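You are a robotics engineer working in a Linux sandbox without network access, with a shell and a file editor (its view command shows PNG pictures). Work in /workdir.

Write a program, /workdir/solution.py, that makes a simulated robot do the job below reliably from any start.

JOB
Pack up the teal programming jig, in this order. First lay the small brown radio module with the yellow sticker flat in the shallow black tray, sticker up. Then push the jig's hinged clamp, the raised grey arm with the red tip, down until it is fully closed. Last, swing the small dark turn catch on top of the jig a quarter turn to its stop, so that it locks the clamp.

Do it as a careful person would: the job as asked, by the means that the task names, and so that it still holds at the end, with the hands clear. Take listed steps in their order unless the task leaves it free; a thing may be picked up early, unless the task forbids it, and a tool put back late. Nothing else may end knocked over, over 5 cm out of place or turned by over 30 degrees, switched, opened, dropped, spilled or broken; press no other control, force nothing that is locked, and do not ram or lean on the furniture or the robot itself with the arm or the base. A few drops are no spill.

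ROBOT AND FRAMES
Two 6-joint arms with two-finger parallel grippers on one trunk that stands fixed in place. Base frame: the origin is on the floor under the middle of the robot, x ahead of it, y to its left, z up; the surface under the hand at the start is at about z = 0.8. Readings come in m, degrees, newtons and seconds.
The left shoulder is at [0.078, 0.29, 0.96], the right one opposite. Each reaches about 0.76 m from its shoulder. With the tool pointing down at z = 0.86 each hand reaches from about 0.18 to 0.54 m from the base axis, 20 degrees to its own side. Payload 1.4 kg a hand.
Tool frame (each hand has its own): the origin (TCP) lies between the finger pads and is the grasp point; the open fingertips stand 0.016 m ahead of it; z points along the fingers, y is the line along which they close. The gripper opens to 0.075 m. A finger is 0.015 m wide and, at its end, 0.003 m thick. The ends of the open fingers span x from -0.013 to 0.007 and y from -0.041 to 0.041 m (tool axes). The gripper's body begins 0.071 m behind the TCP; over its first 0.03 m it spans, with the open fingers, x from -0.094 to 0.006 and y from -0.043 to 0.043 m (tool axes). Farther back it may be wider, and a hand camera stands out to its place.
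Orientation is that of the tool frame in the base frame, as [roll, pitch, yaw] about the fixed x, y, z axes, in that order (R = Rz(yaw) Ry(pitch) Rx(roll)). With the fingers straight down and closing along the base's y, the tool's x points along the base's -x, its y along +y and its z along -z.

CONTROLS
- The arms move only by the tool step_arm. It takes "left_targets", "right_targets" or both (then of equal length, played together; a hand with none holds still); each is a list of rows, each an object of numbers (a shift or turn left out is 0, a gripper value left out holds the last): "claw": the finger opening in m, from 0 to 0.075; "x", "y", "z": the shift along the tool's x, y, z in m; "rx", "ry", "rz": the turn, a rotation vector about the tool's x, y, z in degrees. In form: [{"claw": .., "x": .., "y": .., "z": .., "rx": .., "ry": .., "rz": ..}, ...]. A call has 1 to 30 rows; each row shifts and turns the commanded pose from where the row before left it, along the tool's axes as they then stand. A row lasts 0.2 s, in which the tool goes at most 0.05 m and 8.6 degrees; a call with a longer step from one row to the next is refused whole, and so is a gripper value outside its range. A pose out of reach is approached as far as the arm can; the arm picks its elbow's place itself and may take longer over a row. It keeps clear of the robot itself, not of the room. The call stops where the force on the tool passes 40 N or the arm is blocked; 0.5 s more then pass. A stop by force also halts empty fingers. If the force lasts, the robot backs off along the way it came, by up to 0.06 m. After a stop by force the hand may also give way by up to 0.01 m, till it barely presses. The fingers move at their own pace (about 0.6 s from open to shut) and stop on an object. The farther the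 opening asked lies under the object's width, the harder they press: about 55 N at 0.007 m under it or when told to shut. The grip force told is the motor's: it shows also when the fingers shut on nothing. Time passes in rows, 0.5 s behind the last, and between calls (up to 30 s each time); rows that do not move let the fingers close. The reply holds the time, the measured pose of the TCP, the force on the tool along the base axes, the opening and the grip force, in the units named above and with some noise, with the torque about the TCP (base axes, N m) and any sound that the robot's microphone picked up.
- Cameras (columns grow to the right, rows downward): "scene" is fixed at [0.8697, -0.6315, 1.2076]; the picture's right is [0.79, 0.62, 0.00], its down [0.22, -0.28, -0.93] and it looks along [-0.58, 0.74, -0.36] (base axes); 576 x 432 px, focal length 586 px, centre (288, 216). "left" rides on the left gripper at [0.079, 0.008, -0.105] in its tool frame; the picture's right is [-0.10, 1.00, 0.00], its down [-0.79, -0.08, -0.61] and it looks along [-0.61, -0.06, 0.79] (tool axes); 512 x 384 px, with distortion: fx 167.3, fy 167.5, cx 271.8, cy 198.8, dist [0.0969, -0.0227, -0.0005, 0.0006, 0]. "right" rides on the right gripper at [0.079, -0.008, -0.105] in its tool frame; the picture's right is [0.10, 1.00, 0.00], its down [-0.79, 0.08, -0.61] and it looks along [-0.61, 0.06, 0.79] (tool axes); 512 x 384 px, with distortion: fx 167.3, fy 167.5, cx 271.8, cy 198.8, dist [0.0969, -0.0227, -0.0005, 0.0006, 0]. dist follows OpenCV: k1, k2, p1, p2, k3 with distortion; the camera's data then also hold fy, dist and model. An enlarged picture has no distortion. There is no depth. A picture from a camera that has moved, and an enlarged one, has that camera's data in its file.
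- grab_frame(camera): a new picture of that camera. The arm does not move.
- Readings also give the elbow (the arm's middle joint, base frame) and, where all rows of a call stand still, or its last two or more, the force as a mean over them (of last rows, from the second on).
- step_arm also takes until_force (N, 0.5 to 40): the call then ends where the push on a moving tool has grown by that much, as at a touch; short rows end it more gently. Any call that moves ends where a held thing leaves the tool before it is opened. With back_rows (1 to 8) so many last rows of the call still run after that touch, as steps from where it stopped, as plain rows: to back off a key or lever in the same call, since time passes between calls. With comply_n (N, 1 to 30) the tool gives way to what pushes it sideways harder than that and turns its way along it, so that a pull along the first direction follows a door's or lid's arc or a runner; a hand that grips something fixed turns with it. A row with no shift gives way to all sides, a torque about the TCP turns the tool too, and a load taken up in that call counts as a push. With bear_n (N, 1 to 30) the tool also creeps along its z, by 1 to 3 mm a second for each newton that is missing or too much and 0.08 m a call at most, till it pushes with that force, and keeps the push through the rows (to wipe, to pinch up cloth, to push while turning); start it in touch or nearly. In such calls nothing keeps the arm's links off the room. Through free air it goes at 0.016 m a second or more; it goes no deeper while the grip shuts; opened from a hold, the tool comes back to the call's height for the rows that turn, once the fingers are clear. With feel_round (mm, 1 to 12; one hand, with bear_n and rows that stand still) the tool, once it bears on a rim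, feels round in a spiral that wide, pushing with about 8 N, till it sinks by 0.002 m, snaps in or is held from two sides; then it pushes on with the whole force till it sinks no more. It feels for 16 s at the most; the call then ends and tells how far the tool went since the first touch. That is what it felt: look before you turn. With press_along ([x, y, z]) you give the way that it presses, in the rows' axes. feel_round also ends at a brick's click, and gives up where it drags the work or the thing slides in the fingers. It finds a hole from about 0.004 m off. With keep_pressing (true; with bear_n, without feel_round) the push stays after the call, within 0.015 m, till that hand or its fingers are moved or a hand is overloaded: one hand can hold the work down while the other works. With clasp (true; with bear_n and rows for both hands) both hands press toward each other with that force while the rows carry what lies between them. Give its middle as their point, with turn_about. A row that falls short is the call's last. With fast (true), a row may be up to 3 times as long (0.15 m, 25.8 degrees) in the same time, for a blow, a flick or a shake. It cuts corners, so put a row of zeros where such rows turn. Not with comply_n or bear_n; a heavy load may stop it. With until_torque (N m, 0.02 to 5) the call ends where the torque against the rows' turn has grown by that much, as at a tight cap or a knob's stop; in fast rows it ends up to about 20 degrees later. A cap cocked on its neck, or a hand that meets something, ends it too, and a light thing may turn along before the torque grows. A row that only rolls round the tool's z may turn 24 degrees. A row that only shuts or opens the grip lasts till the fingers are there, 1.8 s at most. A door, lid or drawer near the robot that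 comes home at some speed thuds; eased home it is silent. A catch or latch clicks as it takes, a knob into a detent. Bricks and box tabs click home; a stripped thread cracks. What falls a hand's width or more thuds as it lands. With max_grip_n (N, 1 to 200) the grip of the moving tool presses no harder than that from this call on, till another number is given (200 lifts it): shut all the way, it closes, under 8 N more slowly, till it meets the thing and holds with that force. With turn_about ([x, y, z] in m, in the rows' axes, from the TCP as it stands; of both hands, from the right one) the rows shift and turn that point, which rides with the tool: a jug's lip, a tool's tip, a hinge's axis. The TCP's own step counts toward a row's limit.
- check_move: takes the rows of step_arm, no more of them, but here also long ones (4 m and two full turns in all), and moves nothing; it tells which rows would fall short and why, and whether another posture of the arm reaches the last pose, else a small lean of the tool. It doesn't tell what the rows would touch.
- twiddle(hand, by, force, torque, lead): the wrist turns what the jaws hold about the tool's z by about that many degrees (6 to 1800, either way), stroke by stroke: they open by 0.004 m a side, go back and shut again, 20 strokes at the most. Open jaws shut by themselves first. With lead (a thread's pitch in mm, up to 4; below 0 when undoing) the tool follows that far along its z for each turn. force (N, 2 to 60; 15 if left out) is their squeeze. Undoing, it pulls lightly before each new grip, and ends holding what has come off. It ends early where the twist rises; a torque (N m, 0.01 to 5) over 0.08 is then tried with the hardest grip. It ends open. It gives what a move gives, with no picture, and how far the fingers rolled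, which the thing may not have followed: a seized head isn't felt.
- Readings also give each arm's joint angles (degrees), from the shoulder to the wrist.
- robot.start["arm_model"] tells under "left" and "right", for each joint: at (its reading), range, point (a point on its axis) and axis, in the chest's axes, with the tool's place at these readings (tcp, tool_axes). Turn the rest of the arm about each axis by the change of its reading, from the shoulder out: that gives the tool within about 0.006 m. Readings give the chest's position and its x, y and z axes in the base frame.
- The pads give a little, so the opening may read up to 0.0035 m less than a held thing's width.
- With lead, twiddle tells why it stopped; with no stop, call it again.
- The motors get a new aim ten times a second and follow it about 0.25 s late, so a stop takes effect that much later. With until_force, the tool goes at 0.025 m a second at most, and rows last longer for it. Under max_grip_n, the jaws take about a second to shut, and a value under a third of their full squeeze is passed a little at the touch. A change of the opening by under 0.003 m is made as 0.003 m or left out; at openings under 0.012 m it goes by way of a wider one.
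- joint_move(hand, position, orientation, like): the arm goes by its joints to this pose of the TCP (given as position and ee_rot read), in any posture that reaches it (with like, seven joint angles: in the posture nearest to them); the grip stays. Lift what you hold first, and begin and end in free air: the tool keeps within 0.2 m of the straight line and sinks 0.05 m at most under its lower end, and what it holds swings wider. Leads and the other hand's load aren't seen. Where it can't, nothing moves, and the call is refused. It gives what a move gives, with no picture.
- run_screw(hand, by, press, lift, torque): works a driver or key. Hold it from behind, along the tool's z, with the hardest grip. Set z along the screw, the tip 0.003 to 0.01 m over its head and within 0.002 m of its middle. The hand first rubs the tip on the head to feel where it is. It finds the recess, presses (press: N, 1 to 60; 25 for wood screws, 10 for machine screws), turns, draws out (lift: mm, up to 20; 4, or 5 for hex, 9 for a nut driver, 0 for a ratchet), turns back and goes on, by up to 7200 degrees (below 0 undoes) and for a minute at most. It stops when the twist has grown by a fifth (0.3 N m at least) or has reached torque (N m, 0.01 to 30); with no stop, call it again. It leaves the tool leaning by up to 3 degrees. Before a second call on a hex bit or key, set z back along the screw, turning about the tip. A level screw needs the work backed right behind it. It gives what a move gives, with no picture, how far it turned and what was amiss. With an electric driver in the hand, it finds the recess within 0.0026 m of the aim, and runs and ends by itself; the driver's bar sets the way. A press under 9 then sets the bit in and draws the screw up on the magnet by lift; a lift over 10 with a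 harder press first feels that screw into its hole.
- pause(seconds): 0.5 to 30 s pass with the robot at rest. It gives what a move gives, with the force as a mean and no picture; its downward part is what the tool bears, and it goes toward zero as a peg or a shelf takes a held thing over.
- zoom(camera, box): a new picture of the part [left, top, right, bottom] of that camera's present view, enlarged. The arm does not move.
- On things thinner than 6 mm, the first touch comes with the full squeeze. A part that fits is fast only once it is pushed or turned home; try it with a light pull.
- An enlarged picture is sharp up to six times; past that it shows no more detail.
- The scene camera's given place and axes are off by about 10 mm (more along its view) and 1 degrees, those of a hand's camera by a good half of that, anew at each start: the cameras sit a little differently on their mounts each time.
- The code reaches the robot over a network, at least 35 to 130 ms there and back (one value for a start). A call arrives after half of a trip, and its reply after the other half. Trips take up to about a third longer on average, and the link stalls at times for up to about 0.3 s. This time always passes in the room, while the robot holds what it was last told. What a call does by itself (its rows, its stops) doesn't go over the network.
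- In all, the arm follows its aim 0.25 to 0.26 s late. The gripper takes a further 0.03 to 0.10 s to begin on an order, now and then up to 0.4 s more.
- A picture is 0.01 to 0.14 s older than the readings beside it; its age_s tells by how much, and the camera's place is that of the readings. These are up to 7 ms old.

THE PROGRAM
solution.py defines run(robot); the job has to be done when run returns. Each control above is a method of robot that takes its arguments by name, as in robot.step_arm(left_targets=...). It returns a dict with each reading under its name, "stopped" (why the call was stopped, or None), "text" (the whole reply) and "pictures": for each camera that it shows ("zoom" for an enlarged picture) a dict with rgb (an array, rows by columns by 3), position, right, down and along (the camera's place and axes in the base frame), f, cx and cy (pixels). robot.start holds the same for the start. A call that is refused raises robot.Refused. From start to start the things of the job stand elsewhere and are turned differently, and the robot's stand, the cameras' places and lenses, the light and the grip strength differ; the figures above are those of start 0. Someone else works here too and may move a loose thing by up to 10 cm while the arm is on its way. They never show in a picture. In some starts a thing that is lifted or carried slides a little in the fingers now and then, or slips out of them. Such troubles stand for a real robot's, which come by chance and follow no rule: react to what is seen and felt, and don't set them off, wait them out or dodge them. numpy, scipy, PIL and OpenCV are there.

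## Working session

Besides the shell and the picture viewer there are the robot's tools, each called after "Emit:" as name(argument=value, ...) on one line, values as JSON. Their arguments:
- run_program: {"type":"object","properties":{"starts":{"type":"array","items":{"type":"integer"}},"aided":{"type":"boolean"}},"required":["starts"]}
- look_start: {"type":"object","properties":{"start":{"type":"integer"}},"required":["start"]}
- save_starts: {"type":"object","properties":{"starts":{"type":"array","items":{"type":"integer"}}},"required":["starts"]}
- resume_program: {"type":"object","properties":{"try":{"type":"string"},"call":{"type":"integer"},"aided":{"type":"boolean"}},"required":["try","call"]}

Start 0 reads:
t: 0.0
left_position: [0.301, 0.1435, 1.008]
left_ee_rot: [-179.5, 0.1, 179.9]
left_wrist_force: [-0.2, 0.1, -0.4]
left_moment: [0.01, -0.01, -0.02]
left_grip_width: 0.075
left_grasp_force: 0.0
left_joint angles: [28.6, 11.6, 0.0, 85.4, 82.6, 89.6, 28.5]
left_elbow: [0.1241, 0.2651, 1.2189]
right_position: [0.2608, -0.0824, 1.0074]
right_ee_rot: [-180.0, 0.3, 180.0]
right_wrist_force: [-0.2, 0.1, 0.4]
right_moment: [-0.02, 0.01, 0.0]
right_grip_width: 0.075
right_grasp_force: 0.1
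right_joint angles: [41.7, 12.3, 0.0, 84.6, 82.8, 90.2, 41.7]
right_elbow: [0.1171, -0.2492, 1.218]
chest position: [-0.0, 0.0001, 0.9601]
chest axes: [[1.0, 0.0, 0.0], [0.0, 1.0, 0.0], [0.0, 0.0, 1.0]]
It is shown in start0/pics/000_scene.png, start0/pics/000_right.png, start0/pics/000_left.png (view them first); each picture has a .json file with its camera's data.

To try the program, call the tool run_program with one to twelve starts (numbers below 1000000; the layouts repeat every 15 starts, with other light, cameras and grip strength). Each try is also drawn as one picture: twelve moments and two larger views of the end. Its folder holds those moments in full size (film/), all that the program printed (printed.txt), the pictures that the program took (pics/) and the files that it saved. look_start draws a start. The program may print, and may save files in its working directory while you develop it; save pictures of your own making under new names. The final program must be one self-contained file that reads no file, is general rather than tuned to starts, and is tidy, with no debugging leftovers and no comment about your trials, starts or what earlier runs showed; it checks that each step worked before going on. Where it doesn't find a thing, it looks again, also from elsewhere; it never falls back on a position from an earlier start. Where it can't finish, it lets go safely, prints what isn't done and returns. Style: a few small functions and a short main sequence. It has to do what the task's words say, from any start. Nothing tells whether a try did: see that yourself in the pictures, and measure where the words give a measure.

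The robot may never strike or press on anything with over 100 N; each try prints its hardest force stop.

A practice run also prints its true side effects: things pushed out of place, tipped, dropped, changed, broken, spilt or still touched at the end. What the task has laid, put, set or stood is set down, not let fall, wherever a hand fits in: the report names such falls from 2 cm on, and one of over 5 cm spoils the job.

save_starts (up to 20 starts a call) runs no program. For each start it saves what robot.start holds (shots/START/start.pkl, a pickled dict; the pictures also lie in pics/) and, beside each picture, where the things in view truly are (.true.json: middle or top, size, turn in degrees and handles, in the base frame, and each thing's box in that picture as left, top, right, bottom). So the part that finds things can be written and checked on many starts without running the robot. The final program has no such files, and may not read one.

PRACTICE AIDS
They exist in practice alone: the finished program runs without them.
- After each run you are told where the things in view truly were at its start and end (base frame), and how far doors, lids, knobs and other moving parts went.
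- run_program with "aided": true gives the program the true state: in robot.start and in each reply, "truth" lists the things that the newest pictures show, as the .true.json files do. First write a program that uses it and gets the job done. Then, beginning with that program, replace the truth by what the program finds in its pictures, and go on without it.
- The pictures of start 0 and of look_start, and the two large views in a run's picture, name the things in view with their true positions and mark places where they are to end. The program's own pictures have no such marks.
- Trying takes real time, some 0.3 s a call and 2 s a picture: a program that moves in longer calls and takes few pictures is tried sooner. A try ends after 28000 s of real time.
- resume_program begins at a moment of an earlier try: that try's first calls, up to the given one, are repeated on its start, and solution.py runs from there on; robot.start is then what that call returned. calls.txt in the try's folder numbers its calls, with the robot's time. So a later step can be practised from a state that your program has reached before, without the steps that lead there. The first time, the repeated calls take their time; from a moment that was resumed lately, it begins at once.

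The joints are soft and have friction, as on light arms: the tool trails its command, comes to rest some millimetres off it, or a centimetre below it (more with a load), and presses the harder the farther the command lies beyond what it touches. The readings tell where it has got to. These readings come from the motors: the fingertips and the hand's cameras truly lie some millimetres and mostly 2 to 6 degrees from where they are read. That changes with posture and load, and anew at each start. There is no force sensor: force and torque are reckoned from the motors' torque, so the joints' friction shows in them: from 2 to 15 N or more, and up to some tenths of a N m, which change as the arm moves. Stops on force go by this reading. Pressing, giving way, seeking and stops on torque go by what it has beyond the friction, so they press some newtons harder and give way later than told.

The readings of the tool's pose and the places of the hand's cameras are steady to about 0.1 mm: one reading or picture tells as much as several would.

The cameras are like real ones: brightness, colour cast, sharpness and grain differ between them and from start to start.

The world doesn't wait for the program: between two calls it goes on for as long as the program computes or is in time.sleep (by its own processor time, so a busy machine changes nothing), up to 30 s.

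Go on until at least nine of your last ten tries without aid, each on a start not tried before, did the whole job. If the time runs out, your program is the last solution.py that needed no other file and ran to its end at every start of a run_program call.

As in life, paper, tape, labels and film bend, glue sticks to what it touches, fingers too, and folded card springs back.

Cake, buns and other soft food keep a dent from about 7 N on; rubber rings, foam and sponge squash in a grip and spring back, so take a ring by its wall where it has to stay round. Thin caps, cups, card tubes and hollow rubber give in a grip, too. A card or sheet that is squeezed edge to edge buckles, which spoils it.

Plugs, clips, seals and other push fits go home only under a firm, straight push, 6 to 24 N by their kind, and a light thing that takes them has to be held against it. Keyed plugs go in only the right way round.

```bash
cd /workdir; ls -laR . | head -50; cat start0/pics/*.json; nproc; free -g; python3 -V; python3 -c "import cv2, scipy, numpy; print(cv2.__version__, scipy.__version__, numpy.__version__)"
```

```text
.:
total 16
drwxr-xr-x  4 agent agent 4096 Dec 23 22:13 .
drwxr-xr-x 22 root  root  4096 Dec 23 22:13 ..
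drwxr-xr-x  2 agent agent 4096 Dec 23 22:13 pics
drwxr-xr-x  3 agent agent 4096 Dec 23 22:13 start0

./pics:
total 8
drwxr-xr-x 2 agent agent 4096 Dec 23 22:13 .
drwxr-xr-x 4 agent agent 4096 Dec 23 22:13 ..

./start0:
total 12
drwxr-xr-x 3 agent agent 4096 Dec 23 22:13 .
drwxr-xr-x 4 agent agent 4096 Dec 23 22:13 ..
drwxr-xr-x 2 agent agent 4096 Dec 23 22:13 pics

./start0/pics:
total 980
drwxr-xr-x 2 agent agent   4096 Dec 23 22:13 .
drwxr-xr-x 3 agent agent   4096 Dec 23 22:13 ..
-rw-r--r-- 1 agent agent    279 Jan  1  1970 000_left.json
-rw-r--r-- 1 agent agent 308170 Jan  1  1970 000_left.png
-rw-r--r-- 1 agent agent    276 Jan  1  1970 000_right.json
-rw-r--r-- 1 agent agent 285181 Jan  1  1970 000_right.png
-rw-r--r-- 1 agent agent    197 Jan  1  1970 000_scene.json
-rw-r--r-- 1 agent agent 384723 Jan  1  1970 000_scene.png
{"position": [0.2213, 0.1529, 1.1129], "right": [0.0985, 0.9951, -0.0099], "down": [0.7851, -0.0716, 0.6152], "along": [0.6115, -0.0684, -0.7883], "f": 167.3, "cx": 271.8, "cy": 198.8, "fy": 167.5, "dist": [0.0969, -0.0227, -0.0005, 0.0006, 0], "model": "radial", "age_s": 0.116}{"position": [0.182, -0.0904, 1.112], "right": [-0.0992, 0.9951, -0.0013], "down": [0.7832, 0.079, 0.6168], "along": [0.6139, 0.0601, -0.7871], "f": 167.3, "cx": 271.8, "cy": 198.8, "fy": 167.5, "dist": [0.0969, -0.0227, -0.0005, 0.0006, 0], "model": "radial", "age_s": 0.118}{"position": [0.8697, -0.6315, 1.2076], "right": [0.7881, 0.6156, 0.0], "down": [0.219, -0.2804, -0.9346], "along": [-0.5753, 0.7365, -0.3557], "f": 586.4, "cx": 288.0, "cy": 216.0, "age_s": 0.123}2
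               total        used        free      shared  buff/cache   available
Mem:               3           0           3           0           0           3
Swap:              0           0           0
Python 3.13.15
4.12.0 1.16.1 2.3.5
```

View /workdir/start0/pics/000_scene.png

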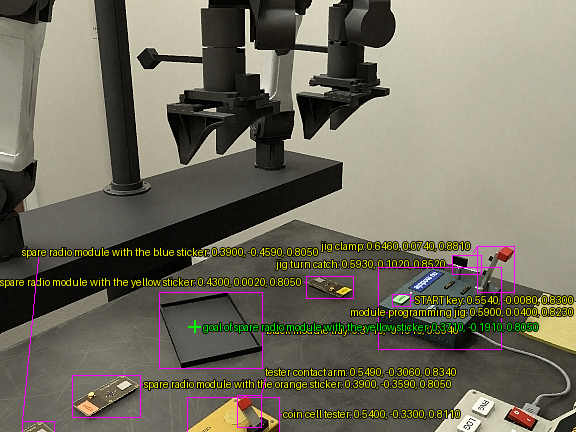

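View /workdir/start0/pics/000_right.png

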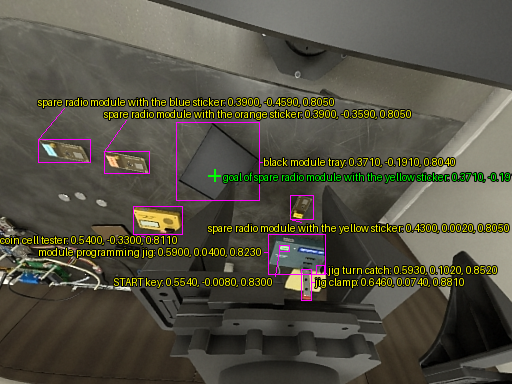

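View /workdir/start0/pics/000_left.png

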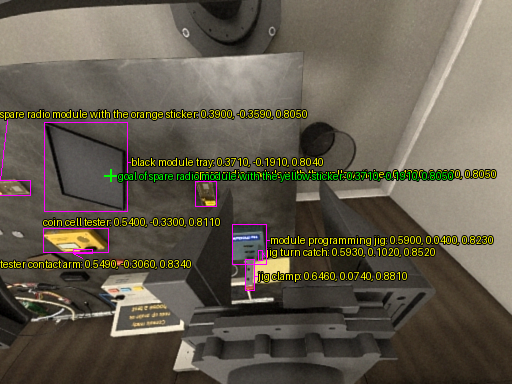

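Emit:
save_starts(starts=[0,1,2,3,4,5,6,7,8,9,10,11,12,13,14])

```text
shots/0: start.pkl, pics/000_scene.true.json, pics/000_right.true.json, pics/000_left.true.json
shots/1: start.pkl, pics/000_scene.true.json, pics/000_right.true.json, pics/000_left.true.json
shots/2: start.pkl, pics/000_scene.true.json, pics/000_right.true.json, pics/000_left.true.json
shots/3: start.pkl, pics/000_scene.true.json, pics/000_right.true.json, pics/000_left.true.json
shots/4: start.pkl, pics/000_scene.true.json, pics/000_right.true.json, pics/000_left.true.json
shots/5: start.pkl, pics/000_scene.true.json, pics/000_right.true.json, pics/000_left.true.json
shots/6: start.pkl, pics/000_scene.true.json, pics/000_right.true.json, pics/000_left.true.json
shots/7: start.pkl, pics/000_scene.true.json, pics/000_right.true.json, pics/000_left.true.json
shots/8: start.pkl, pics/000_scene.true.json, pics/000_right.true.json, pics/000_left.true.json
shots/9: start.pkl, pics/000_scene.true.json, pics/000_right.true.json, pics/000_left.true.json
shots/10: start.pkl, pics/000_scene.true.json, pics/000_right.true.json, pics/000_left.true.json
shots/11: start.pkl, pics/000_scene.true.json, pics/000_right.true.json, pics/000_left.true.json
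shots/12: start.pkl, pics/000_scene.true.json, pics/000_right.true.json, pics/000_left.true.json
shots/13: start.pkl, pics/000_scene.true.json, pics/000_right.true.json, pics/000_left.true.json
shots/14: start.pkl, pics/000_scene.true.json, pics/000_right.true.json, pics/000_left.true.json
```

```bash
cd /workdir; ls -R shots/0; cat shots/0/pics/000_scene.true.json; python3 -c "
import pickle
s=pickle.load(open('shots/0/start.pkl','rb'))
for k,v in s.items():
    if k=='pictures':
        for c,p in v.items(): print(c,{a:(b if a!='rgb' else b.shape) for a,b in p.items()})
    else: print(k,repr(v))
"
```

```text
shots/0:
pics
start.pkl

shots/0/pics:
000_left.json
000_left.png
000_left.true.json
000_right.json
000_right.png
000_right.true.json
000_scene.json
000_scene.png
000_scene.true.json
{"time_s": 0.0, "things": [{"name": "spare radio module with the yellow sticker", "centre": [0.43, 0.002, 0.805], "size": [0.066, 0.031, 0.009], "yaw": -5.0, "tilt": 0, "foot_top_z": [0.8, 0.809], "box": [306, 276, 353, 298]}, {"name": "black module tray", "centre": [0.371, -0.191, 0.804], "size": [0.1, 0.15, 0.008], "yaw": 60.0, "tilt": 0, "foot_top_z": [0.8, 0.808], "box": [159, 292, 262, 368]}, {"name": "jig clamp", "centre": [0.646, 0.074, 0.881], "handles": [[0.656, 0.074, 0.897]], "moves": "turns", "axis": [0.0, 1.0, 0.0], "pivot": [0.632, 0.074, 0.842], "now": 105.0, "shut_open": [0.0, 105.0], "box": [477, 246, 514, 292]}, {"name": "jig turn catch", "centre": [0.593, 0.102, 0.852], "handles": [[0.586, 0.102, 0.857]], "moves": "turns", "axis": [0.0, 0.0, 1.0], "pivot": [0.586, 0.102, 0.848], "now": 90.0, "shut_open": [0.0, 90.0], "box": [452, 255, 481, 274]}, {"name": "START key", "centre": [0.554, -0.008, 0.83], "handles": [[0.554, -0.008, 0.832]], "moves": "slides", "axis":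 [0.0, 0.0, -1.0], "now": -0.0, "shut_open": [0.0, 0.002], "box": [392, 294, 410, 306]}, {"name": "spare radio module with the orange sticker", "centre": [0.39, -0.359, 0.805], "size": [0.066, 0.031, 0.009], "yaw": -90.0, "tilt": 0, "foot_top_z": [0.8, 0.809], "box": [72, 375, 140, 417]}, {"name": "module programming jig", "centre": [0.59, 0.04, 0.823], "size": [0.15, 0.11, 0.046], "yaw": -90.0, "tilt": 0, "foot_top_z": [0.8, 0.846], "box": [378, 267, 501, 349]}, {"name": "tester contact arm", "centre": [0.549, -0.306, 0.834], "handles": [[0.546, -0.306, 0.84]], "moves": "turns", "axis": [0.0, -1.0, 0.0], "pivot": [0.562, -0.306, 0.822], "now": -40.0, "shut_open": [-40.0, 0.0], "box": [237, 395, 261, 427]}, {"name": "coin cell tester", "centre": [0.54, -0.33, 0.811], "size": [0.096, 0.062, 0.023], "yaw": -90.0, "tilt": 0, "foot_top_z": [0.8, 0.823], "box": [187, 397, 279, 432]}, {"name": "spare radio module with the blue sticker", "centre": [0.39, -0.459, 0.805], "size": [0.066, 0.031, 0.009], "yaw": -90.0, "tilt": 0, "foot_top_z": [0.8, 0.809], "box": [22, 421, 54, 432]}]}stopped None
text 't: 0.0\nleft_position: [0.301, 0.1435, 1.008]\nleft_ee_rot: [-179.5, 0.1, 179.9]\nleft_wrist_force: [-0.2, 0.1, -0.4]\nleft_moment: [0.01, -0.01, -0.02]\nleft_grip_width: 0.075\nleft_grasp_force: 0.0\nleft_joint angles: [28.6, 11.6, 0.0, 85.4, 82.6, 89.6, 28.5]\nleft_elbow: [0.1241, 0.2651, 1.2189]\nright_position: [0.2608, -0.0824, 1.0074]\nright_ee_rot: [-180.0, 0.3, 180.0]\nright_wrist_force: [-0.2, 0.1, 0.4]\nright_moment: [-0.02, 0.01, 0.0]\nright_grip_width: 0.075\nright_grasp_force: 0.1\nright_joint angles: [41.7, 12.3, 0.0, 84.6, 82.8, 90.2, 41.7]\nright_elbow: [0.1171, -0.2492, 1.218]\nchest position: [-0.0, 0.0001, 0.9601]\nchest axes: [[1.0, 0.0, 0.0], [0.0, 1.0, 0.0], [0.0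, 0.0, 1.0]]'
t 0.0
left_position [0.301, 0.1435, 1.008]
left_ee_rot [-179.5, 0.1, 179.9]
left_wrist_force [-0.2, 0.1, -0.4]
left_moment [0.01, -0.01, -0.02]
left_grip_width 0.075
left_grasp_force 0.0
left_joint angles [28.6, 11.6, 0.0, 85.4, 82.6, 89.6, 28.5]
left_elbow [0.1241, 0.2651, 1.2189]
right_position [0.2608, -0.0824, 1.0074]
right_ee_rot [-180.0, 0.3, 180.0]
right_wrist_force [-0.2, 0.1, 0.4]
right_moment [-0.02, 0.01, 0.0]
right_grip_width 0.075
right_grasp_force 0.1
right_joint angles [41.7, 12.3, 0.0, 84.6, 82.8, 90.2, 41.7]
right_elbow [0.1171, -0.2492, 1.218]
chest position [-0.0, 0.0001, 0.9601]
chest axes [[1.0, 0.0, 0.0], [0.0, 1.0, 0.0], [0.0, 0.0, 1.0]]
scene {'position': array([ 0.8697, -0.6315,  1.2076]), 'right': array([0.7881, 0.6156, 0.    ]), 'down': array([ 0.219 , -0.2804, -0.9346]), 'along': array([-0.5753,  0.7365, -0.3557]), 'f': 586.4, 'cx': 288.0, 'cy': 216.0, 'age_s': 0.123, 'rgb': (432, 576, 3)}
right {'position': array([ 0.182 , -0.0904,  1.112 ]), 'right': array([-0.0992,  0.9951, -0.0013]), 'down': array([0.7832, 0.079 , 0.6168]), 'along': array([ 0.6139,  0.0601, -0.7871]), 'f': 167.3, 'cx': 271.8, 'cy': 198.8, 'fy': 167.5, 'dist': array([ 0.0969, -0.0227, -0.0005,  0.0006,  0.    ]), 'model': 'radial', 'age_s': 0.118, 'rgb': (384, 512, 3)}
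left {'position': array([0.2213, 0.1529, 1.1129]), 'right': array([ 0.0985,  0.9951, -0.0099]), 'down': array([ 0.7851, -0.0716,  0.6152]), 'along': array([ 0.6115, -0.0684, -0.7883]), 'f': 167.3, 'cx': 271.8, 'cy': 198.8, 'fy': 167.5, 'dist': array([ 0.0969, -0.0227, -0.0005,  0.0006,  0.    ]), 'model': 'radial', 'age_s': 0.116, 'rgb': (384, 512, 3)}
arm_model {'left': {'at': [28.6, 11.63, 0.0, 85.37, 82.63, 89.62, 28.49], 'range': [[-148.0, 173.0], [-88.0, 118.0], [0.0, 0.0], [2.0, 175.0], [-88.0, 88.0], [2.0, 178.0], [-118.0, 118.0]], 'point': [[0.06, 0.3, -0.0409], [0.0775, 0.2904, 0.0], [0.0775, 0.2904, 0.0], [0.1243, 0.2649, 0.2586], [0.3442, 0.145, 0.2883], [0.3793, 0.1259, 0.2145], [0.3447, 0.1445, 0.179]], 'axis': [[0.0, 0.0, -1.0], [0.4787, 0.878, 0.0], [0.0, 0.0, 0.0], [0.4787, 0.878, 0.0], [0.4787, 0.878, 0.0], [0.878, -0.4787, 0.0065], [-0.0025, 0.0089, 1.0]], 'slides': [False, False, False, False, False, False, False], 'tcp': [0.301, 0.1434, 0.0479], 'tool_axes': [[-1.0, 0.0019, -0.0025], [0.0019, 1.0, -0.0089], [0.0025, -0.0089, -1.0]]}, 'right': {'at': [41.75, 12.29, 0.0, 84.64, 82.81, 90.2, 41.71], 'range': [[-148.0, 173.0], [-88.0, 118.0], [0.0, 0.0], [2.0, 175.0], [-88.0, 88.0], [2.0, 178.0], [-118.0, 118.0]], 'point': [[0.06, -0.3, -0.0409], [0.0749, -0.2867, 0.0], [0.0749, -0.2867, 0.0], [0.1168, -0.2493, 0.258], [0.3037, -0.0825, 0.288], [0.3334, -0.056, 0.2142], [0.3042, -0.0823, 0.1787]], 'axis': [[0.0, 0.0, 1.0], [-0.6658, 0.7461, 0.0], [0.0, 0.0, 0.0], [-0.6658, 0.7461, 0.0], [-0.6658, 0.7461, 0.0], [-0.7461, -0.6658, -0.0047], [0.0058, 0.0005, -1.0]], 'slides': [False, False, False, False, False, False, False], 'tcp': [0.2609, -0.0822, 0.0474], 'tool_axes': [[-1.0, -0.0006, -0.0058], [-0.0006, 1.0, 0.0005], [0.0058, 0.0005, -1.0]]}}
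```

```bash
cd /workdir; cat > tab.py <<'E'
import json,pickle,numpy as np
for i in range(15):
    T={}
    for c in ['scene','left','right']:
        for t in json.load(open(f'shots/{i}/pics/000_{c}.true.json'))['things']:
            T.setdefault(t['name'],dict(t,cams=[]))['cams'].append(c[0])
    s=pickle.load(open(f'shots/{i}/start.pkl','rb'))
    print('---',i,s['left_position'],s['right_position'],s['pictures']['scene']['position'],s['pictures']['scene']['along'],s['pictures']['scene']['f'],s['pictures']['left']['f'],s['chest position'])
    for n,t in T.items():
        print('  ',n[-30:],t['centre'],t.get('size',''),t.get('yaw',''),t.get('pivot',''),t.get('axis',''),t.get('handles',''),t.get('now',''),t.get('shut_open',''),''.join(t['cams']))
E
python3 tab.py
python3 -c "
from PIL import Image
for k,rng in enumerate([range(0,6),range(6,12),range(12,15)]):
    W=Image.new('RGB',(576*3,432*2))
    for j,i in enumerate(rng): W.paste(Image.open(f'shots/{i}/pics/000_scene.png'),(576*(j%3),432*(j//3)))
    W.save(f'/tmp/sc{k}.png')
"
```

```text
--- 0 [0.301, 0.1435, 1.008] [0.2608, -0.0824, 1.0074] [ 0.8697 -0.6315  1.2076] [-0.5753  0.7365 -0.3557] 586.4 167.3 [-0.0, 0.0001, 0.9601]
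   module with the yellow sticker [0.43, 0.002, 0.805] [0.066, 0.031, 0.009] -5.0      slr
   black module tray [0.371, -0.191, 0.804] [0.1, 0.15, 0.008] 60.0      slr
   jig clamp [0.646, 0.074, 0.881]   [0.632, 0.074, 0.842] [0.0, 1.0, 0.0] [[0.656, 0.074, 0.897]] 105.0 [0.0, 105.0] slr
   jig turn catch [0.593, 0.102, 0.852]   [0.586, 0.102, 0.848] [0.0, 0.0, 1.0] [[0.586, 0.102, 0.857]] 90.0 [0.0, 90.0] slr
   START key [0.554, -0.008, 0.83]    [0.0, 0.0, -1.0] [[0.554, -0.008, 0.832]] -0.0 [0.0, 0.002] slr
   module with the orange sticker [0.39, -0.359, 0.805] [0.066, 0.031, 0.009] -90.0      slr
   module programming jig [0.59, 0.04, 0.823] [0.15, 0.11, 0.046] -90.0      slr
   tester contact arm [0.549, -0.306, 0.834]   [0.562, -0.306, 0.822] [0.0, -1.0, 0.0] [[0.546, -0.306, 0.84]] -40.0 [-40.0, 0.0] slr
   coin cell tester [0.54, -0.33, 0.811] [0.096, 0.062, 0.023] -90.0      slr
   o module with the blue sticker [0.39, -0.459, 0.805] [0.066, 0.031, 0.009] -90.0      slr
--- 1 [0.2633, 0.0753, 1.0078] [0.2543, -0.1015, 1.0065] [ 0.8044 -0.7961  1.1924] [-0.452   0.8359 -0.3113] 574.2 167.3 [0.0001, 0.0001, 0.96]
   module with the yellow sticker [0.361, -0.007, 0.805] [0.066, 0.031, 0.009] 51.0      slr
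   black module tray [0.363, -0.244, 0.804] [0.1, 0.15, 0.008] 9.0      slr
   jig clamp [0.696, 0.024, 0.881]   [0.682, 0.024, 0.842] [0.0, 1.0, 0.0] [[0.706, 0.024, 0.897]] 105.0 [0.0, 105.0] slr
   jig turn catch [0.643, 0.052, 0.852]   [0.636, 0.052, 0.848] [0.0, 0.0, 1.0] [[0.636, 0.052, 0.857]] 90.0 [0.0, 90.0] slr
   START key [0.604, -0.058, 0.83]    [0.0, 0.0, -1.0] [[0.604, -0.058, 0.832]] -0.0 [0.0, 0.002] slr
   module programming jig [0.64, -0.01, 0.823] [0.15, 0.11, 0.046] -90.0      slr
--- 2 [0.3021, 0.1395, 1.0074] [0.2539, -0.0986, 1.0068] [0.4973 0.6823 1.1383] [-0.1833 -0.9585 -0.2182] 505.9 167.3 [-0.0001, -0.0001, 0.9601]
   module with the yellow sticker [0.27, 0.006, 0.805] [0.066, 0.031, 0.009] 72.0      slr
   black module tray [0.423, -0.27, 0.804] [0.1, 0.15, 0.008] 6.0      slr
   jig clamp [0.646, 0.024, 0.881]   [0.632, 0.024, 0.842] [0.0, 1.0, 0.0] [[0.656, 0.024, 0.897]] 105.0 [0.0, 105.0] slr
   jig turn catch [0.593, 0.052, 0.852]   [0.586, 0.052, 0.848] [0.0, 0.0, 1.0] [[0.586, 0.052, 0.857]] 90.0 [0.0, 90.0] slr
   START key [0.554, -0.058, 0.83]    [0.0, 0.0, -1.0] [[0.554, -0.058, 0.832]] -0.0 [0.0, 0.002] slr
   module programming jig [0.59, -0.01, 0.823] [0.15, 0.11, 0.046] -90.0      slr
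   tester contact arm [0.549, -0.356, 0.834]   [0.562, -0.356, 0.822] [0.0, -1.0, 0.0] [[0.546, -0.356, 0.84]] -40.0 [-40.0, 0.0] slr
--- 3 [0.2925, 0.1612, 1.0074] [0.3049, -0.1422, 1.0107] [ 0.4326 -0.7822  1.2448] [-0.0903  0.911  -0.4024] 574.9 167.3 [0.0, 0.0, 0.96]
   module with the yellow sticker [0.373, -0.061, 0.805] [0.066, 0.031, 0.009] 180.0      slr
   black module tray [0.375, -0.19, 0.804] [0.1, 0.15, 0.008] -12.0      slr
   jig clamp [0.646, 0.074, 0.881]   [0.632, 0.074, 0.842] [0.0, 1.0, 0.0] [[0.656, 0.074, 0.897]] 105.0 [0.0, 105.0] slr
   jig turn catch [0.593, 0.102, 0.852]   [0.586, 0.102, 0.848] [0.0, 0.0, 1.0] [[0.586, 0.102, 0.857]] 90.0 [0.0, 90.0] slr
   START key [0.554, -0.008, 0.83]    [0.0, 0.0, -1.0] [[0.554, -0.008, 0.832]] -0.0 [0.0, 0.002] slr
   tester contact arm [0.549, -0.306, 0.834]   [0.562, -0.306, 0.822] [0.0, -1.0, 0.0] [[0.546, -0.306, 0.84]] -40.0 [-40.0, 0.0] slr
   coin cell tester [0.54, -0.33, 0.811] [0.096, 0.062, 0.023] -90.0      slr
   module with the orange sticker [0.28, -0.45, 0.805] [0.066, 0.031, 0.009] -90.0      slr
   module programming jig [0.59, 0.04, 0.823] [0.15, 0.11, 0.046] -90.0      slr
   coin cell marked A [0.515, -0.45, 0.802] [0.02, 0.02, 0.003] 30.0      slr
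   memory stick [0.647, -0.296, 0.804] [0.017, 0.008, 0.051] -11.0      slr
--- 4 [0.3272, 0.2233, 1.0076] [0.2561, -0.0966, 1.0065] [0.5357 0.7544 1.0859] [-0.1444 -0.9784 -0.1477] 593.5 167.3 [-0.0002, -0.0001, 0.9599]
   module with the yellow sticker [0.426, 0.072, 0.805] [0.066, 0.031, 0.009] 9.0      slr
   black module tray [0.397, -0.091, 0.804] [0.1, 0.15, 0.008] -111.0      slr
   jig clamp [0.646, 0.074, 0.881]   [0.632, 0.074, 0.842] [0.0, 1.0, 0.0] [[0.656, 0.074, 0.897]] 105.0 [0.0, 105.0] slr
   jig turn catch [0.593, 0.102, 0.852]   [0.586, 0.102, 0.848] [0.0, 0.0, 1.0] [[0.586, 0.102, 0.857]] 90.0 [0.0, 90.0] slr
   module with the orange sticker [0.39, -0.274, 0.805] [0.066, 0.031, 0.009] -90.0      slr
   START key [0.554, -0.008, 0.83]    [0.0, 0.0, -1.0] [[0.554, -0.008, 0.832]] -0.0 [0.0, 0.002] slr
   o module with the blue sticker [0.39, -0.374, 0.805] [0.066, 0.031, 0.009] -90.0      slr
   module programming jig [0.59, 0.04, 0.823] [0.15, 0.11, 0.046] -90.0      slr
   tester contact arm [0.549, -0.306, 0.834]   [0.562, -0.306, 0.822] [0.0, -1.0, 0.0] [[0.546, -0.306, 0.84]] -40.0 [-40.0, 0.0] slr
   coin cell tester [0.54, -0.33, 0.811] [0.096, 0.062, 0.023] -90.0      slr
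--- 5 [0.2875, 0.1688, 1.0075] [0.3076, -0.1314, 1.0077] [ 0.8145 -0.732   1.171 ] [-0.4917  0.8211 -0.29  ] 528.0 167.3 [0.0, 0.0001, 0.96]
   module with the yellow sticker [0.407, 0.071, 0.805] [0.066, 0.031, 0.009] 95.0      slr
   black module tray [0.342, -0.214, 0.804] [0.1, 0.15, 0.008] 11.0      slr
   jig clamp [0.696, 0.074, 0.881]   [0.682, 0.074, 0.842] [0.0, 1.0, 0.0] [[0.706, 0.074, 0.897]] 105.0 [0.0, 105.0] slr
   jig turn catch [0.643, 0.102, 0.852]   [0.636, 0.102, 0.848] [0.0, 0.0, 1.0] [[0.636, 0.102, 0.857]] 90.0 [0.0, 90.0] slr
   START key [0.604, -0.008, 0.83]    [0.0, 0.0, -1.0] [[0.604, -0.008, 0.832]] -0.0 [0.0, 0.002] slr
   module with the orange sticker [0.299, -0.45, 0.805] [0.066, 0.031, 0.009] -90.0      slr
   tester contact arm [0.599, -0.306, 0.834]   [0.612, -0.306, 0.822] [0.0, -1.0, 0.0] [[0.596, -0.306, 0.84]] -40.0 [-40.0, 0.0] slr
   coin cell tester [0.59, -0.33, 0.811] [0.096, 0.062, 0.023] -90.0      slr
   module programming jig [0.64, 0.04, 0.823] [0.15, 0.11, 0.046] -90.0      slr
--- 6 [0.2996, 0.1449, 1.008] [0.263, -0.072, 1.0069] [ 0.861  -0.6576  1.0989] [-0.5175  0.8282 -0.2149] 593.5 167.3 [-0.0001, 0.0, 0.9599]
   module with the yellow sticker [0.488, 0.055, 0.805] [0.066, 0.031, 0.009] 5.0      slr
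   black module tray [0.485, -0.167, 0.804] [0.1, 0.15, 0.008] -88.0      slr
   jig clamp [0.696, 0.074, 0.881]   [0.682, 0.074, 0.842] [0.0, 1.0, 0.0] [[0.706, 0.074, 0.897]] 105.0 [0.0, 105.0] slr
   jig turn catch [0.643, 0.102, 0.852]   [0.636, 0.102, 0.848] [0.0, 0.0, 1.0] [[0.636, 0.102, 0.857]] 90.0 [0.0, 90.0] slr
   START key [0.604, -0.008, 0.83]    [0.0, 0.0, -1.0] [[0.604, -0.008, 0.832]] -0.0 [0.0, 0.002] slr
   module programming jig [0.64, 0.04, 0.823] [0.15, 0.11, 0.046] -90.0      slr
   module with the orange sticker [0.362, -0.45, 0.805] [0.066, 0.031, 0.009] -90.0      slr
--- 7 [0.3083, 0.1271, 1.0076] [0.3007, -0.1509, 1.0104] [ 0.1164 -0.8168  1.1091] [ 0.3233  0.922  -0.2131] 593.5 167.3 [-0.0001, 0.0, 0.9599]
   module with the yellow sticker [0.418, 0.015, 0.805] [0.066, 0.031, 0.009] -128.0      slr
   black module tray [0.399, -0.236, 0.804] [0.1, 0.15, 0.008] 60.0      slr
   jig clamp [0.646, 0.074, 0.881]   [0.632, 0.074, 0.842] [0.0, 1.0, 0.0] [[0.656, 0.074, 0.897]] 105.0 [0.0, 105.0] slr
   jig turn catch [0.593, 0.102, 0.852]   [0.586, 0.102, 0.848] [0.0, 0.0, 1.0] [[0.586, 0.102, 0.857]] 90.0 [0.0, 90.0] slr
   START key [0.554, -0.008, 0.83]    [0.0, 0.0, -1.0] [[0.554, -0.008, 0.832]] -0.0 [0.0, 0.002] slr
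   tester contact arm [0.549, -0.306, 0.834]   [0.562, -0.306, 0.822] [0.0, -1.0, 0.0] [[0.546, -0.306, 0.84]] -40.0 [-40.0, 0.0] slr
   module programming jig [0.59, 0.04, 0.823] [0.15, 0.11, 0.046] -90.0      slr
   coin cell tester [0.54, -0.33, 0.811] [0.096, 0.062, 0.023] -90.0      slr
   module with the orange sticker [0.458, -0.45, 0.805] [0.066, 0.031, 0.009] -90.0      slr
   coin cell marked A [0.515, -0.45, 0.802] [0.02, 0.02, 0.003] 30.0      slr
   memory stick [0.647, -0.296, 0.804] [0.017, 0.008, 0.051] -11.0      slr
   coin cell marked B [0.503, -0.486, 0.802] [0.02, 0.02, 0.003] 30.0      slr
--- 8 [0.2571, 0.0939, 1.0064] [0.2599, -0.0849, 1.0073] [ 0.0178 -0.8494  1.2126] [ 0.4092  0.8543 -0.3205] 593.5 167.3 [-0.0, -0.0, 0.9601]
   module with the yellow sticker [0.452, -0.009, 0.805] [0.066, 0.031, 0.009] -148.0      slr
   black module tray [0.361, -0.304, 0.804] [0.1, 0.15, 0.008] -38.0      slr
   jig clamp [0.696, 0.074, 0.881]   [0.682, 0.074, 0.842] [0.0, 1.0, 0.0] [[0.706, 0.074, 0.897]] 105.0 [0.0, 105.0] slr
   jig turn catch [0.643, 0.102, 0.852]   [0.636, 0.102, 0.848] [0.0, 0.0, 1.0] [[0.636, 0.102, 0.857]] 90.0 [0.0, 90.0] slr
   START key [0.604, -0.008, 0.83]    [0.0, 0.0, -1.0] [[0.604, -0.008, 0.832]] -0.0 [0.0, 0.002] slr
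   module with the orange sticker [0.338, -0.45, 0.805] [0.066, 0.031, 0.009] -90.0      slr
   module programming jig [0.64, 0.04, 0.823] [0.15, 0.11, 0.046] -90.0      slr
   tester contact arm [0.599, -0.306, 0.834]   [0.612, -0.306, 0.822] [0.0, -1.0, 0.0] [[0.596, -0.306, 0.84]] -40.0 [-40.0, 0.0] slr
--- 9 [0.2633, 0.0742, 1.0072] [0.3249, -0.2238, 1.0075] [ 0.8956 -0.8264  1.1091] [-0.5339  0.8152 -0.2244] 593.5 167.3 [0.0, 0.0, 0.9601]
   module with the yellow sticker [0.48, -0.142, 0.805] [0.066, 0.031, 0.009] 20.0      slr
   black module tray [0.422, -0.343, 0.804] [0.1, 0.15, 0.008] -160.0      slr
   jig clamp [0.696, 0.024, 0.881]   [0.682, 0.024, 0.842] [0.0, 1.0, 0.0] [[0.706, 0.024, 0.897]] 105.0 [0.0, 105.0] slr
   jig turn catch [0.643, 0.052, 0.852]   [0.636, 0.052, 0.848] [0.0, 0.0, 1.0] [[0.636, 0.052, 0.857]] 90.0 [0.0, 90.0] slr
   tester contact arm [0.599, -0.356, 0.834]   [0.612, -0.356, 0.822] [0.0, -1.0, 0.0] [[0.596, -0.356, 0.84]] -40.0 [-40.0, 0.0] slr
   coin cell tester [0.59, -0.38, 0.811] [0.096, 0.062, 0.023] -90.0      slr
   START key [0.604, -0.058, 0.83]    [0.0, 0.0, -1.0] [[0.604, -0.058, 0.832]] -0.0 [0.0, 0.002] slr
   module with the orange sticker [0.44, -0.531, 0.805] [0.066, 0.031, 0.009] -90.0      slr
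   coin cell marked A [0.565, -0.5, 0.802] [0.02, 0.02, 0.003] 30.0      slr
   module programming jig [0.64, -0.01, 0.823] [0.15, 0.11, 0.046] -90.0      slr
   coin cell marked B [0.553, -0.536, 0.802] [0.02, 0.02, 0.003] 30.0      slr
   memory stick [0.697, -0.346, 0.804] [0.017, 0.008, 0.051] -11.0      slr
--- 10 [0.2599, 0.0854, 1.0065] [0.2874, -0.168, 1.0067] [0.3482 0.6263 1.2816] [ 0.1221 -0.9072 -0.4026] 551.0 167.3 [0.0001, -0.0001, 0.9603]
   module with the yellow sticker [0.429, -0.068, 0.805] [0.066, 0.031, 0.009] -129.0      slr
   black module tray [0.358, -0.225, 0.804] [0.1, 0.15, 0.008] -152.0      slr
   jig clamp [0.696, 0.024, 0.881]   [0.682, 0.024, 0.842] [0.0, 1.0, 0.0] [[0.706, 0.024, 0.897]] 105.0 [0.0, 105.0] slr
   jig turn catch [0.643, 0.052, 0.852]   [0.636, 0.052, 0.848] [0.0, 0.0, 1.0] [[0.636, 0.052, 0.857]] 90.0 [0.0, 90.0] slr
   START key [0.604, -0.058, 0.83]    [0.0, 0.0, -1.0] [[0.604, -0.058, 0.832]] -0.0 [0.0, 0.002] slr
   module with the orange sticker [0.282, -0.5, 0.805] [0.066, 0.031, 0.009] -90.0      slr
   tester contact arm [0.599, -0.356, 0.834]   [0.612, -0.356, 0.822] [0.0, -1.0, 0.0] [[0.596, -0.356, 0.84]] -40.0 [-40.0, 0.0] slr
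   coin cell tester [0.59, -0.38, 0.811] [0.096, 0.062, 0.023] -90.0      slr
   module programming jig [0.64, -0.01, 0.823] [0.15, 0.11, 0.046] -90.0      slr
--- 11 [0.3007, 0.1438, 1.0075] [0.2566, -0.0918, 1.0076] [ 0.844  -0.6043  1.1799] [-0.5103  0.8109 -0.2865] 593.5 167.3 [-0.0002, -0.0, 0.96]
   module with the yellow sticker [0.497, 0.095, 0.805] [0.066, 0.031, 0.009] 166.0      slr
   black module tray [0.349, -0.023, 0.804] [0.1, 0.15, 0.008] -50.0      slr
   jig clamp [0.696, 0.074, 0.881]   [0.682, 0.074, 0.842] [0.0, 1.0, 0.0] [[0.706, 0.074, 0.897]] 105.0 [0.0, 105.0] slr
   jig turn catch [0.643, 0.102, 0.852]   [0.636, 0.102, 0.848] [0.0, 0.0, 1.0] [[0.636, 0.102, 0.857]] 90.0 [0.0, 90.0] slr
   module with the orange sticker [0.44, -0.256, 0.805] [0.066, 0.031, 0.009] -90.0      slr
   o module with the blue sticker [0.44, -0.356, 0.805] [0.066, 0.031, 0.009] -90.0      slr
   START key [0.604, -0.008, 0.83]    [0.0, 0.0, -1.0] [[0.604, -0.008, 0.832]] -0.0 [0.0, 0.002] slr
   module programming jig [0.64, 0.04, 0.823] [0.15, 0.11, 0.046] -90.0      slr
   tester contact arm [0.599, -0.306, 0.834]   [0.612, -0.306, 0.822] [0.0, -1.0, 0.0] [[0.596, -0.306, 0.84]] -40.0 [-40.0, 0.0] slr
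--- 12 [0.3036, 0.1347, 1.0077] [0.2672, -0.0584, 1.0076] [ 0.6525 -0.7088  1.2677] [-0.3595  0.8432 -0.3997] 534.6 167.3 [-0.0, 0.0, 0.9601]
   module with the yellow sticker [0.359, 0.11, 0.805] [0.066, 0.031, 0.009] 81.0      slr
   black module tray [0.277, -0.109, 0.804] [0.1, 0.15, 0.008] -166.0      slr
   jig clamp [0.646, 0.074, 0.881]   [0.632, 0.074, 0.842] [0.0, 1.0, 0.0] [[0.656, 0.074, 0.897]] 105.0 [0.0, 105.0] slr
   jig turn catch [0.593, 0.102, 0.852]   [0.586, 0.102, 0.848] [0.0, 0.0, 1.0] [[0.586, 0.102, 0.857]] 90.0 [0.0, 90.0] slr
   START key [0.554, -0.008, 0.83]    [0.0, 0.0, -1.0] [[0.554, -0.008, 0.832]] -0.0 [0.0, 0.002] slr
   module programming jig [0.59, 0.04, 0.823] [0.15, 0.11, 0.046] -90.0      slr
   tester contact arm [0.549, -0.306, 0.834]   [0.562, -0.306, 0.822] [0.0, -1.0, 0.0] [[0.546, -0.306, 0.84]] -40.0 [-40.0, 0.0] slr
   coin cell tester [0.54, -0.33, 0.811] [0.096, 0.062, 0.023] -90.0      slr
   module with the orange sticker [0.293, -0.45, 0.805] [0.066, 0.031, 0.009] -90.0      slr
--- 13 [0.293, 0.1565, 1.0074] [0.3028, -0.1396, 1.0079] [ 0.709  -0.8117  1.1667] [-0.4009  0.8599 -0.316 ] 567.2 167.3 [0.0001, -0.0, 0.96]
   module with the yellow sticker [0.377, 0.055, 0.805] [0.066, 0.031, 0.009] 30.0      slr
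   black module tray [0.393, -0.291, 0.804] [0.1, 0.15, 0.008] 111.0      slr
   jig clamp [0.646, 0.074, 0.881]   [0.632, 0.074, 0.842] [0.0, 1.0, 0.0] [[0.656, 0.074, 0.897]] 105.0 [0.0, 105.0] slr
   jig turn catch [0.593, 0.102, 0.852]   [0.586, 0.102, 0.848] [0.0, 0.0, 1.0] [[0.586, 0.102, 0.857]] 90.0 [0.0, 90.0] slr
   START key [0.554, -0.008, 0.83]    [0.0, 0.0, -1.0] [[0.554, -0.008, 0.832]] -0.0 [0.0, 0.002] slr
   tester contact arm [0.549, -0.306, 0.834]   [0.562, -0.306, 0.822] [0.0, -1.0, 0.0] [[0.546, -0.306, 0.84]] -40.0 [-40.0, 0.0] slr
   coin cell tester [0.54, -0.33, 0.811] [0.096, 0.062, 0.023] -90.0      slr
   module programming jig [0.59, 0.04, 0.823] [0.15, 0.11, 0.046] -90.0      slr
   module with the orange sticker [0.421, -0.45, 0.805] [0.066, 0.031, 0.009] -90.0      slr
   coin cell marked A [0.515, -0.45, 0.802] [0.02, 0.02, 0.003] 30.0      slr
   memory stick [0.647, -0.296, 0.804] [0.017, 0.008, 0.051] -11.0      slr
   coin cell marked B [0.503, -0.486, 0.802] [0.02, 0.02, 0.003] 30.0      slr
--- 14 [0.2463, 0.1155, 1.0329] [0.2651, -0.0682, 1.0074] [0.2586 0.7195 1.1657] [ 0.1351 -0.9511 -0.2779] 523.0 167.3 [-0.0001, 0.0001, 0.9601]
   module with the yellow sticker [0.317, 0.082, 0.805] [0.066, 0.031, 0.009] -51.0      slr
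   black module tray [0.44, -0.135, 0.804] [0.1, 0.15, 0.008] -117.0      slr
   jig clamp [0.646, 0.074, 0.881]   [0.632, 0.074, 0.842] [0.0, 1.0, 0.0] [[0.656, 0.074, 0.897]] 105.0 [0.0, 105.0] slr
   jig turn catch [0.593, 0.102, 0.852]   [0.586, 0.102, 0.848] [0.0, 0.0, 1.0] [[0.586, 0.102, 0.857]] 90.0 [0.0, 90.0] slr
   START key [0.554, -0.008, 0.83]    [0.0, 0.0, -1.0] [[0.554, -0.008, 0.832]] -0.0 [0.0, 0.002] slr
   module programming jig [0.59, 0.04, 0.823] [0.15, 0.11, 0.046] -90.0      slr
   tester contact arm [0.549, -0.306, 0.834]   [0.562, -0.306, 0.822] [0.0, -1.0, 0.0] [[0.546, -0.306, 0.84]] -40.0 [-40.0, 0.0] slr
   coin cell tester [0.54, -0.33, 0.811] [0.096, 0.062, 0.023] -90.0      slr
   module with the orange sticker [0.282, -0.45, 0.805] [0.066, 0.031, 0.009] -90.0      slr
```

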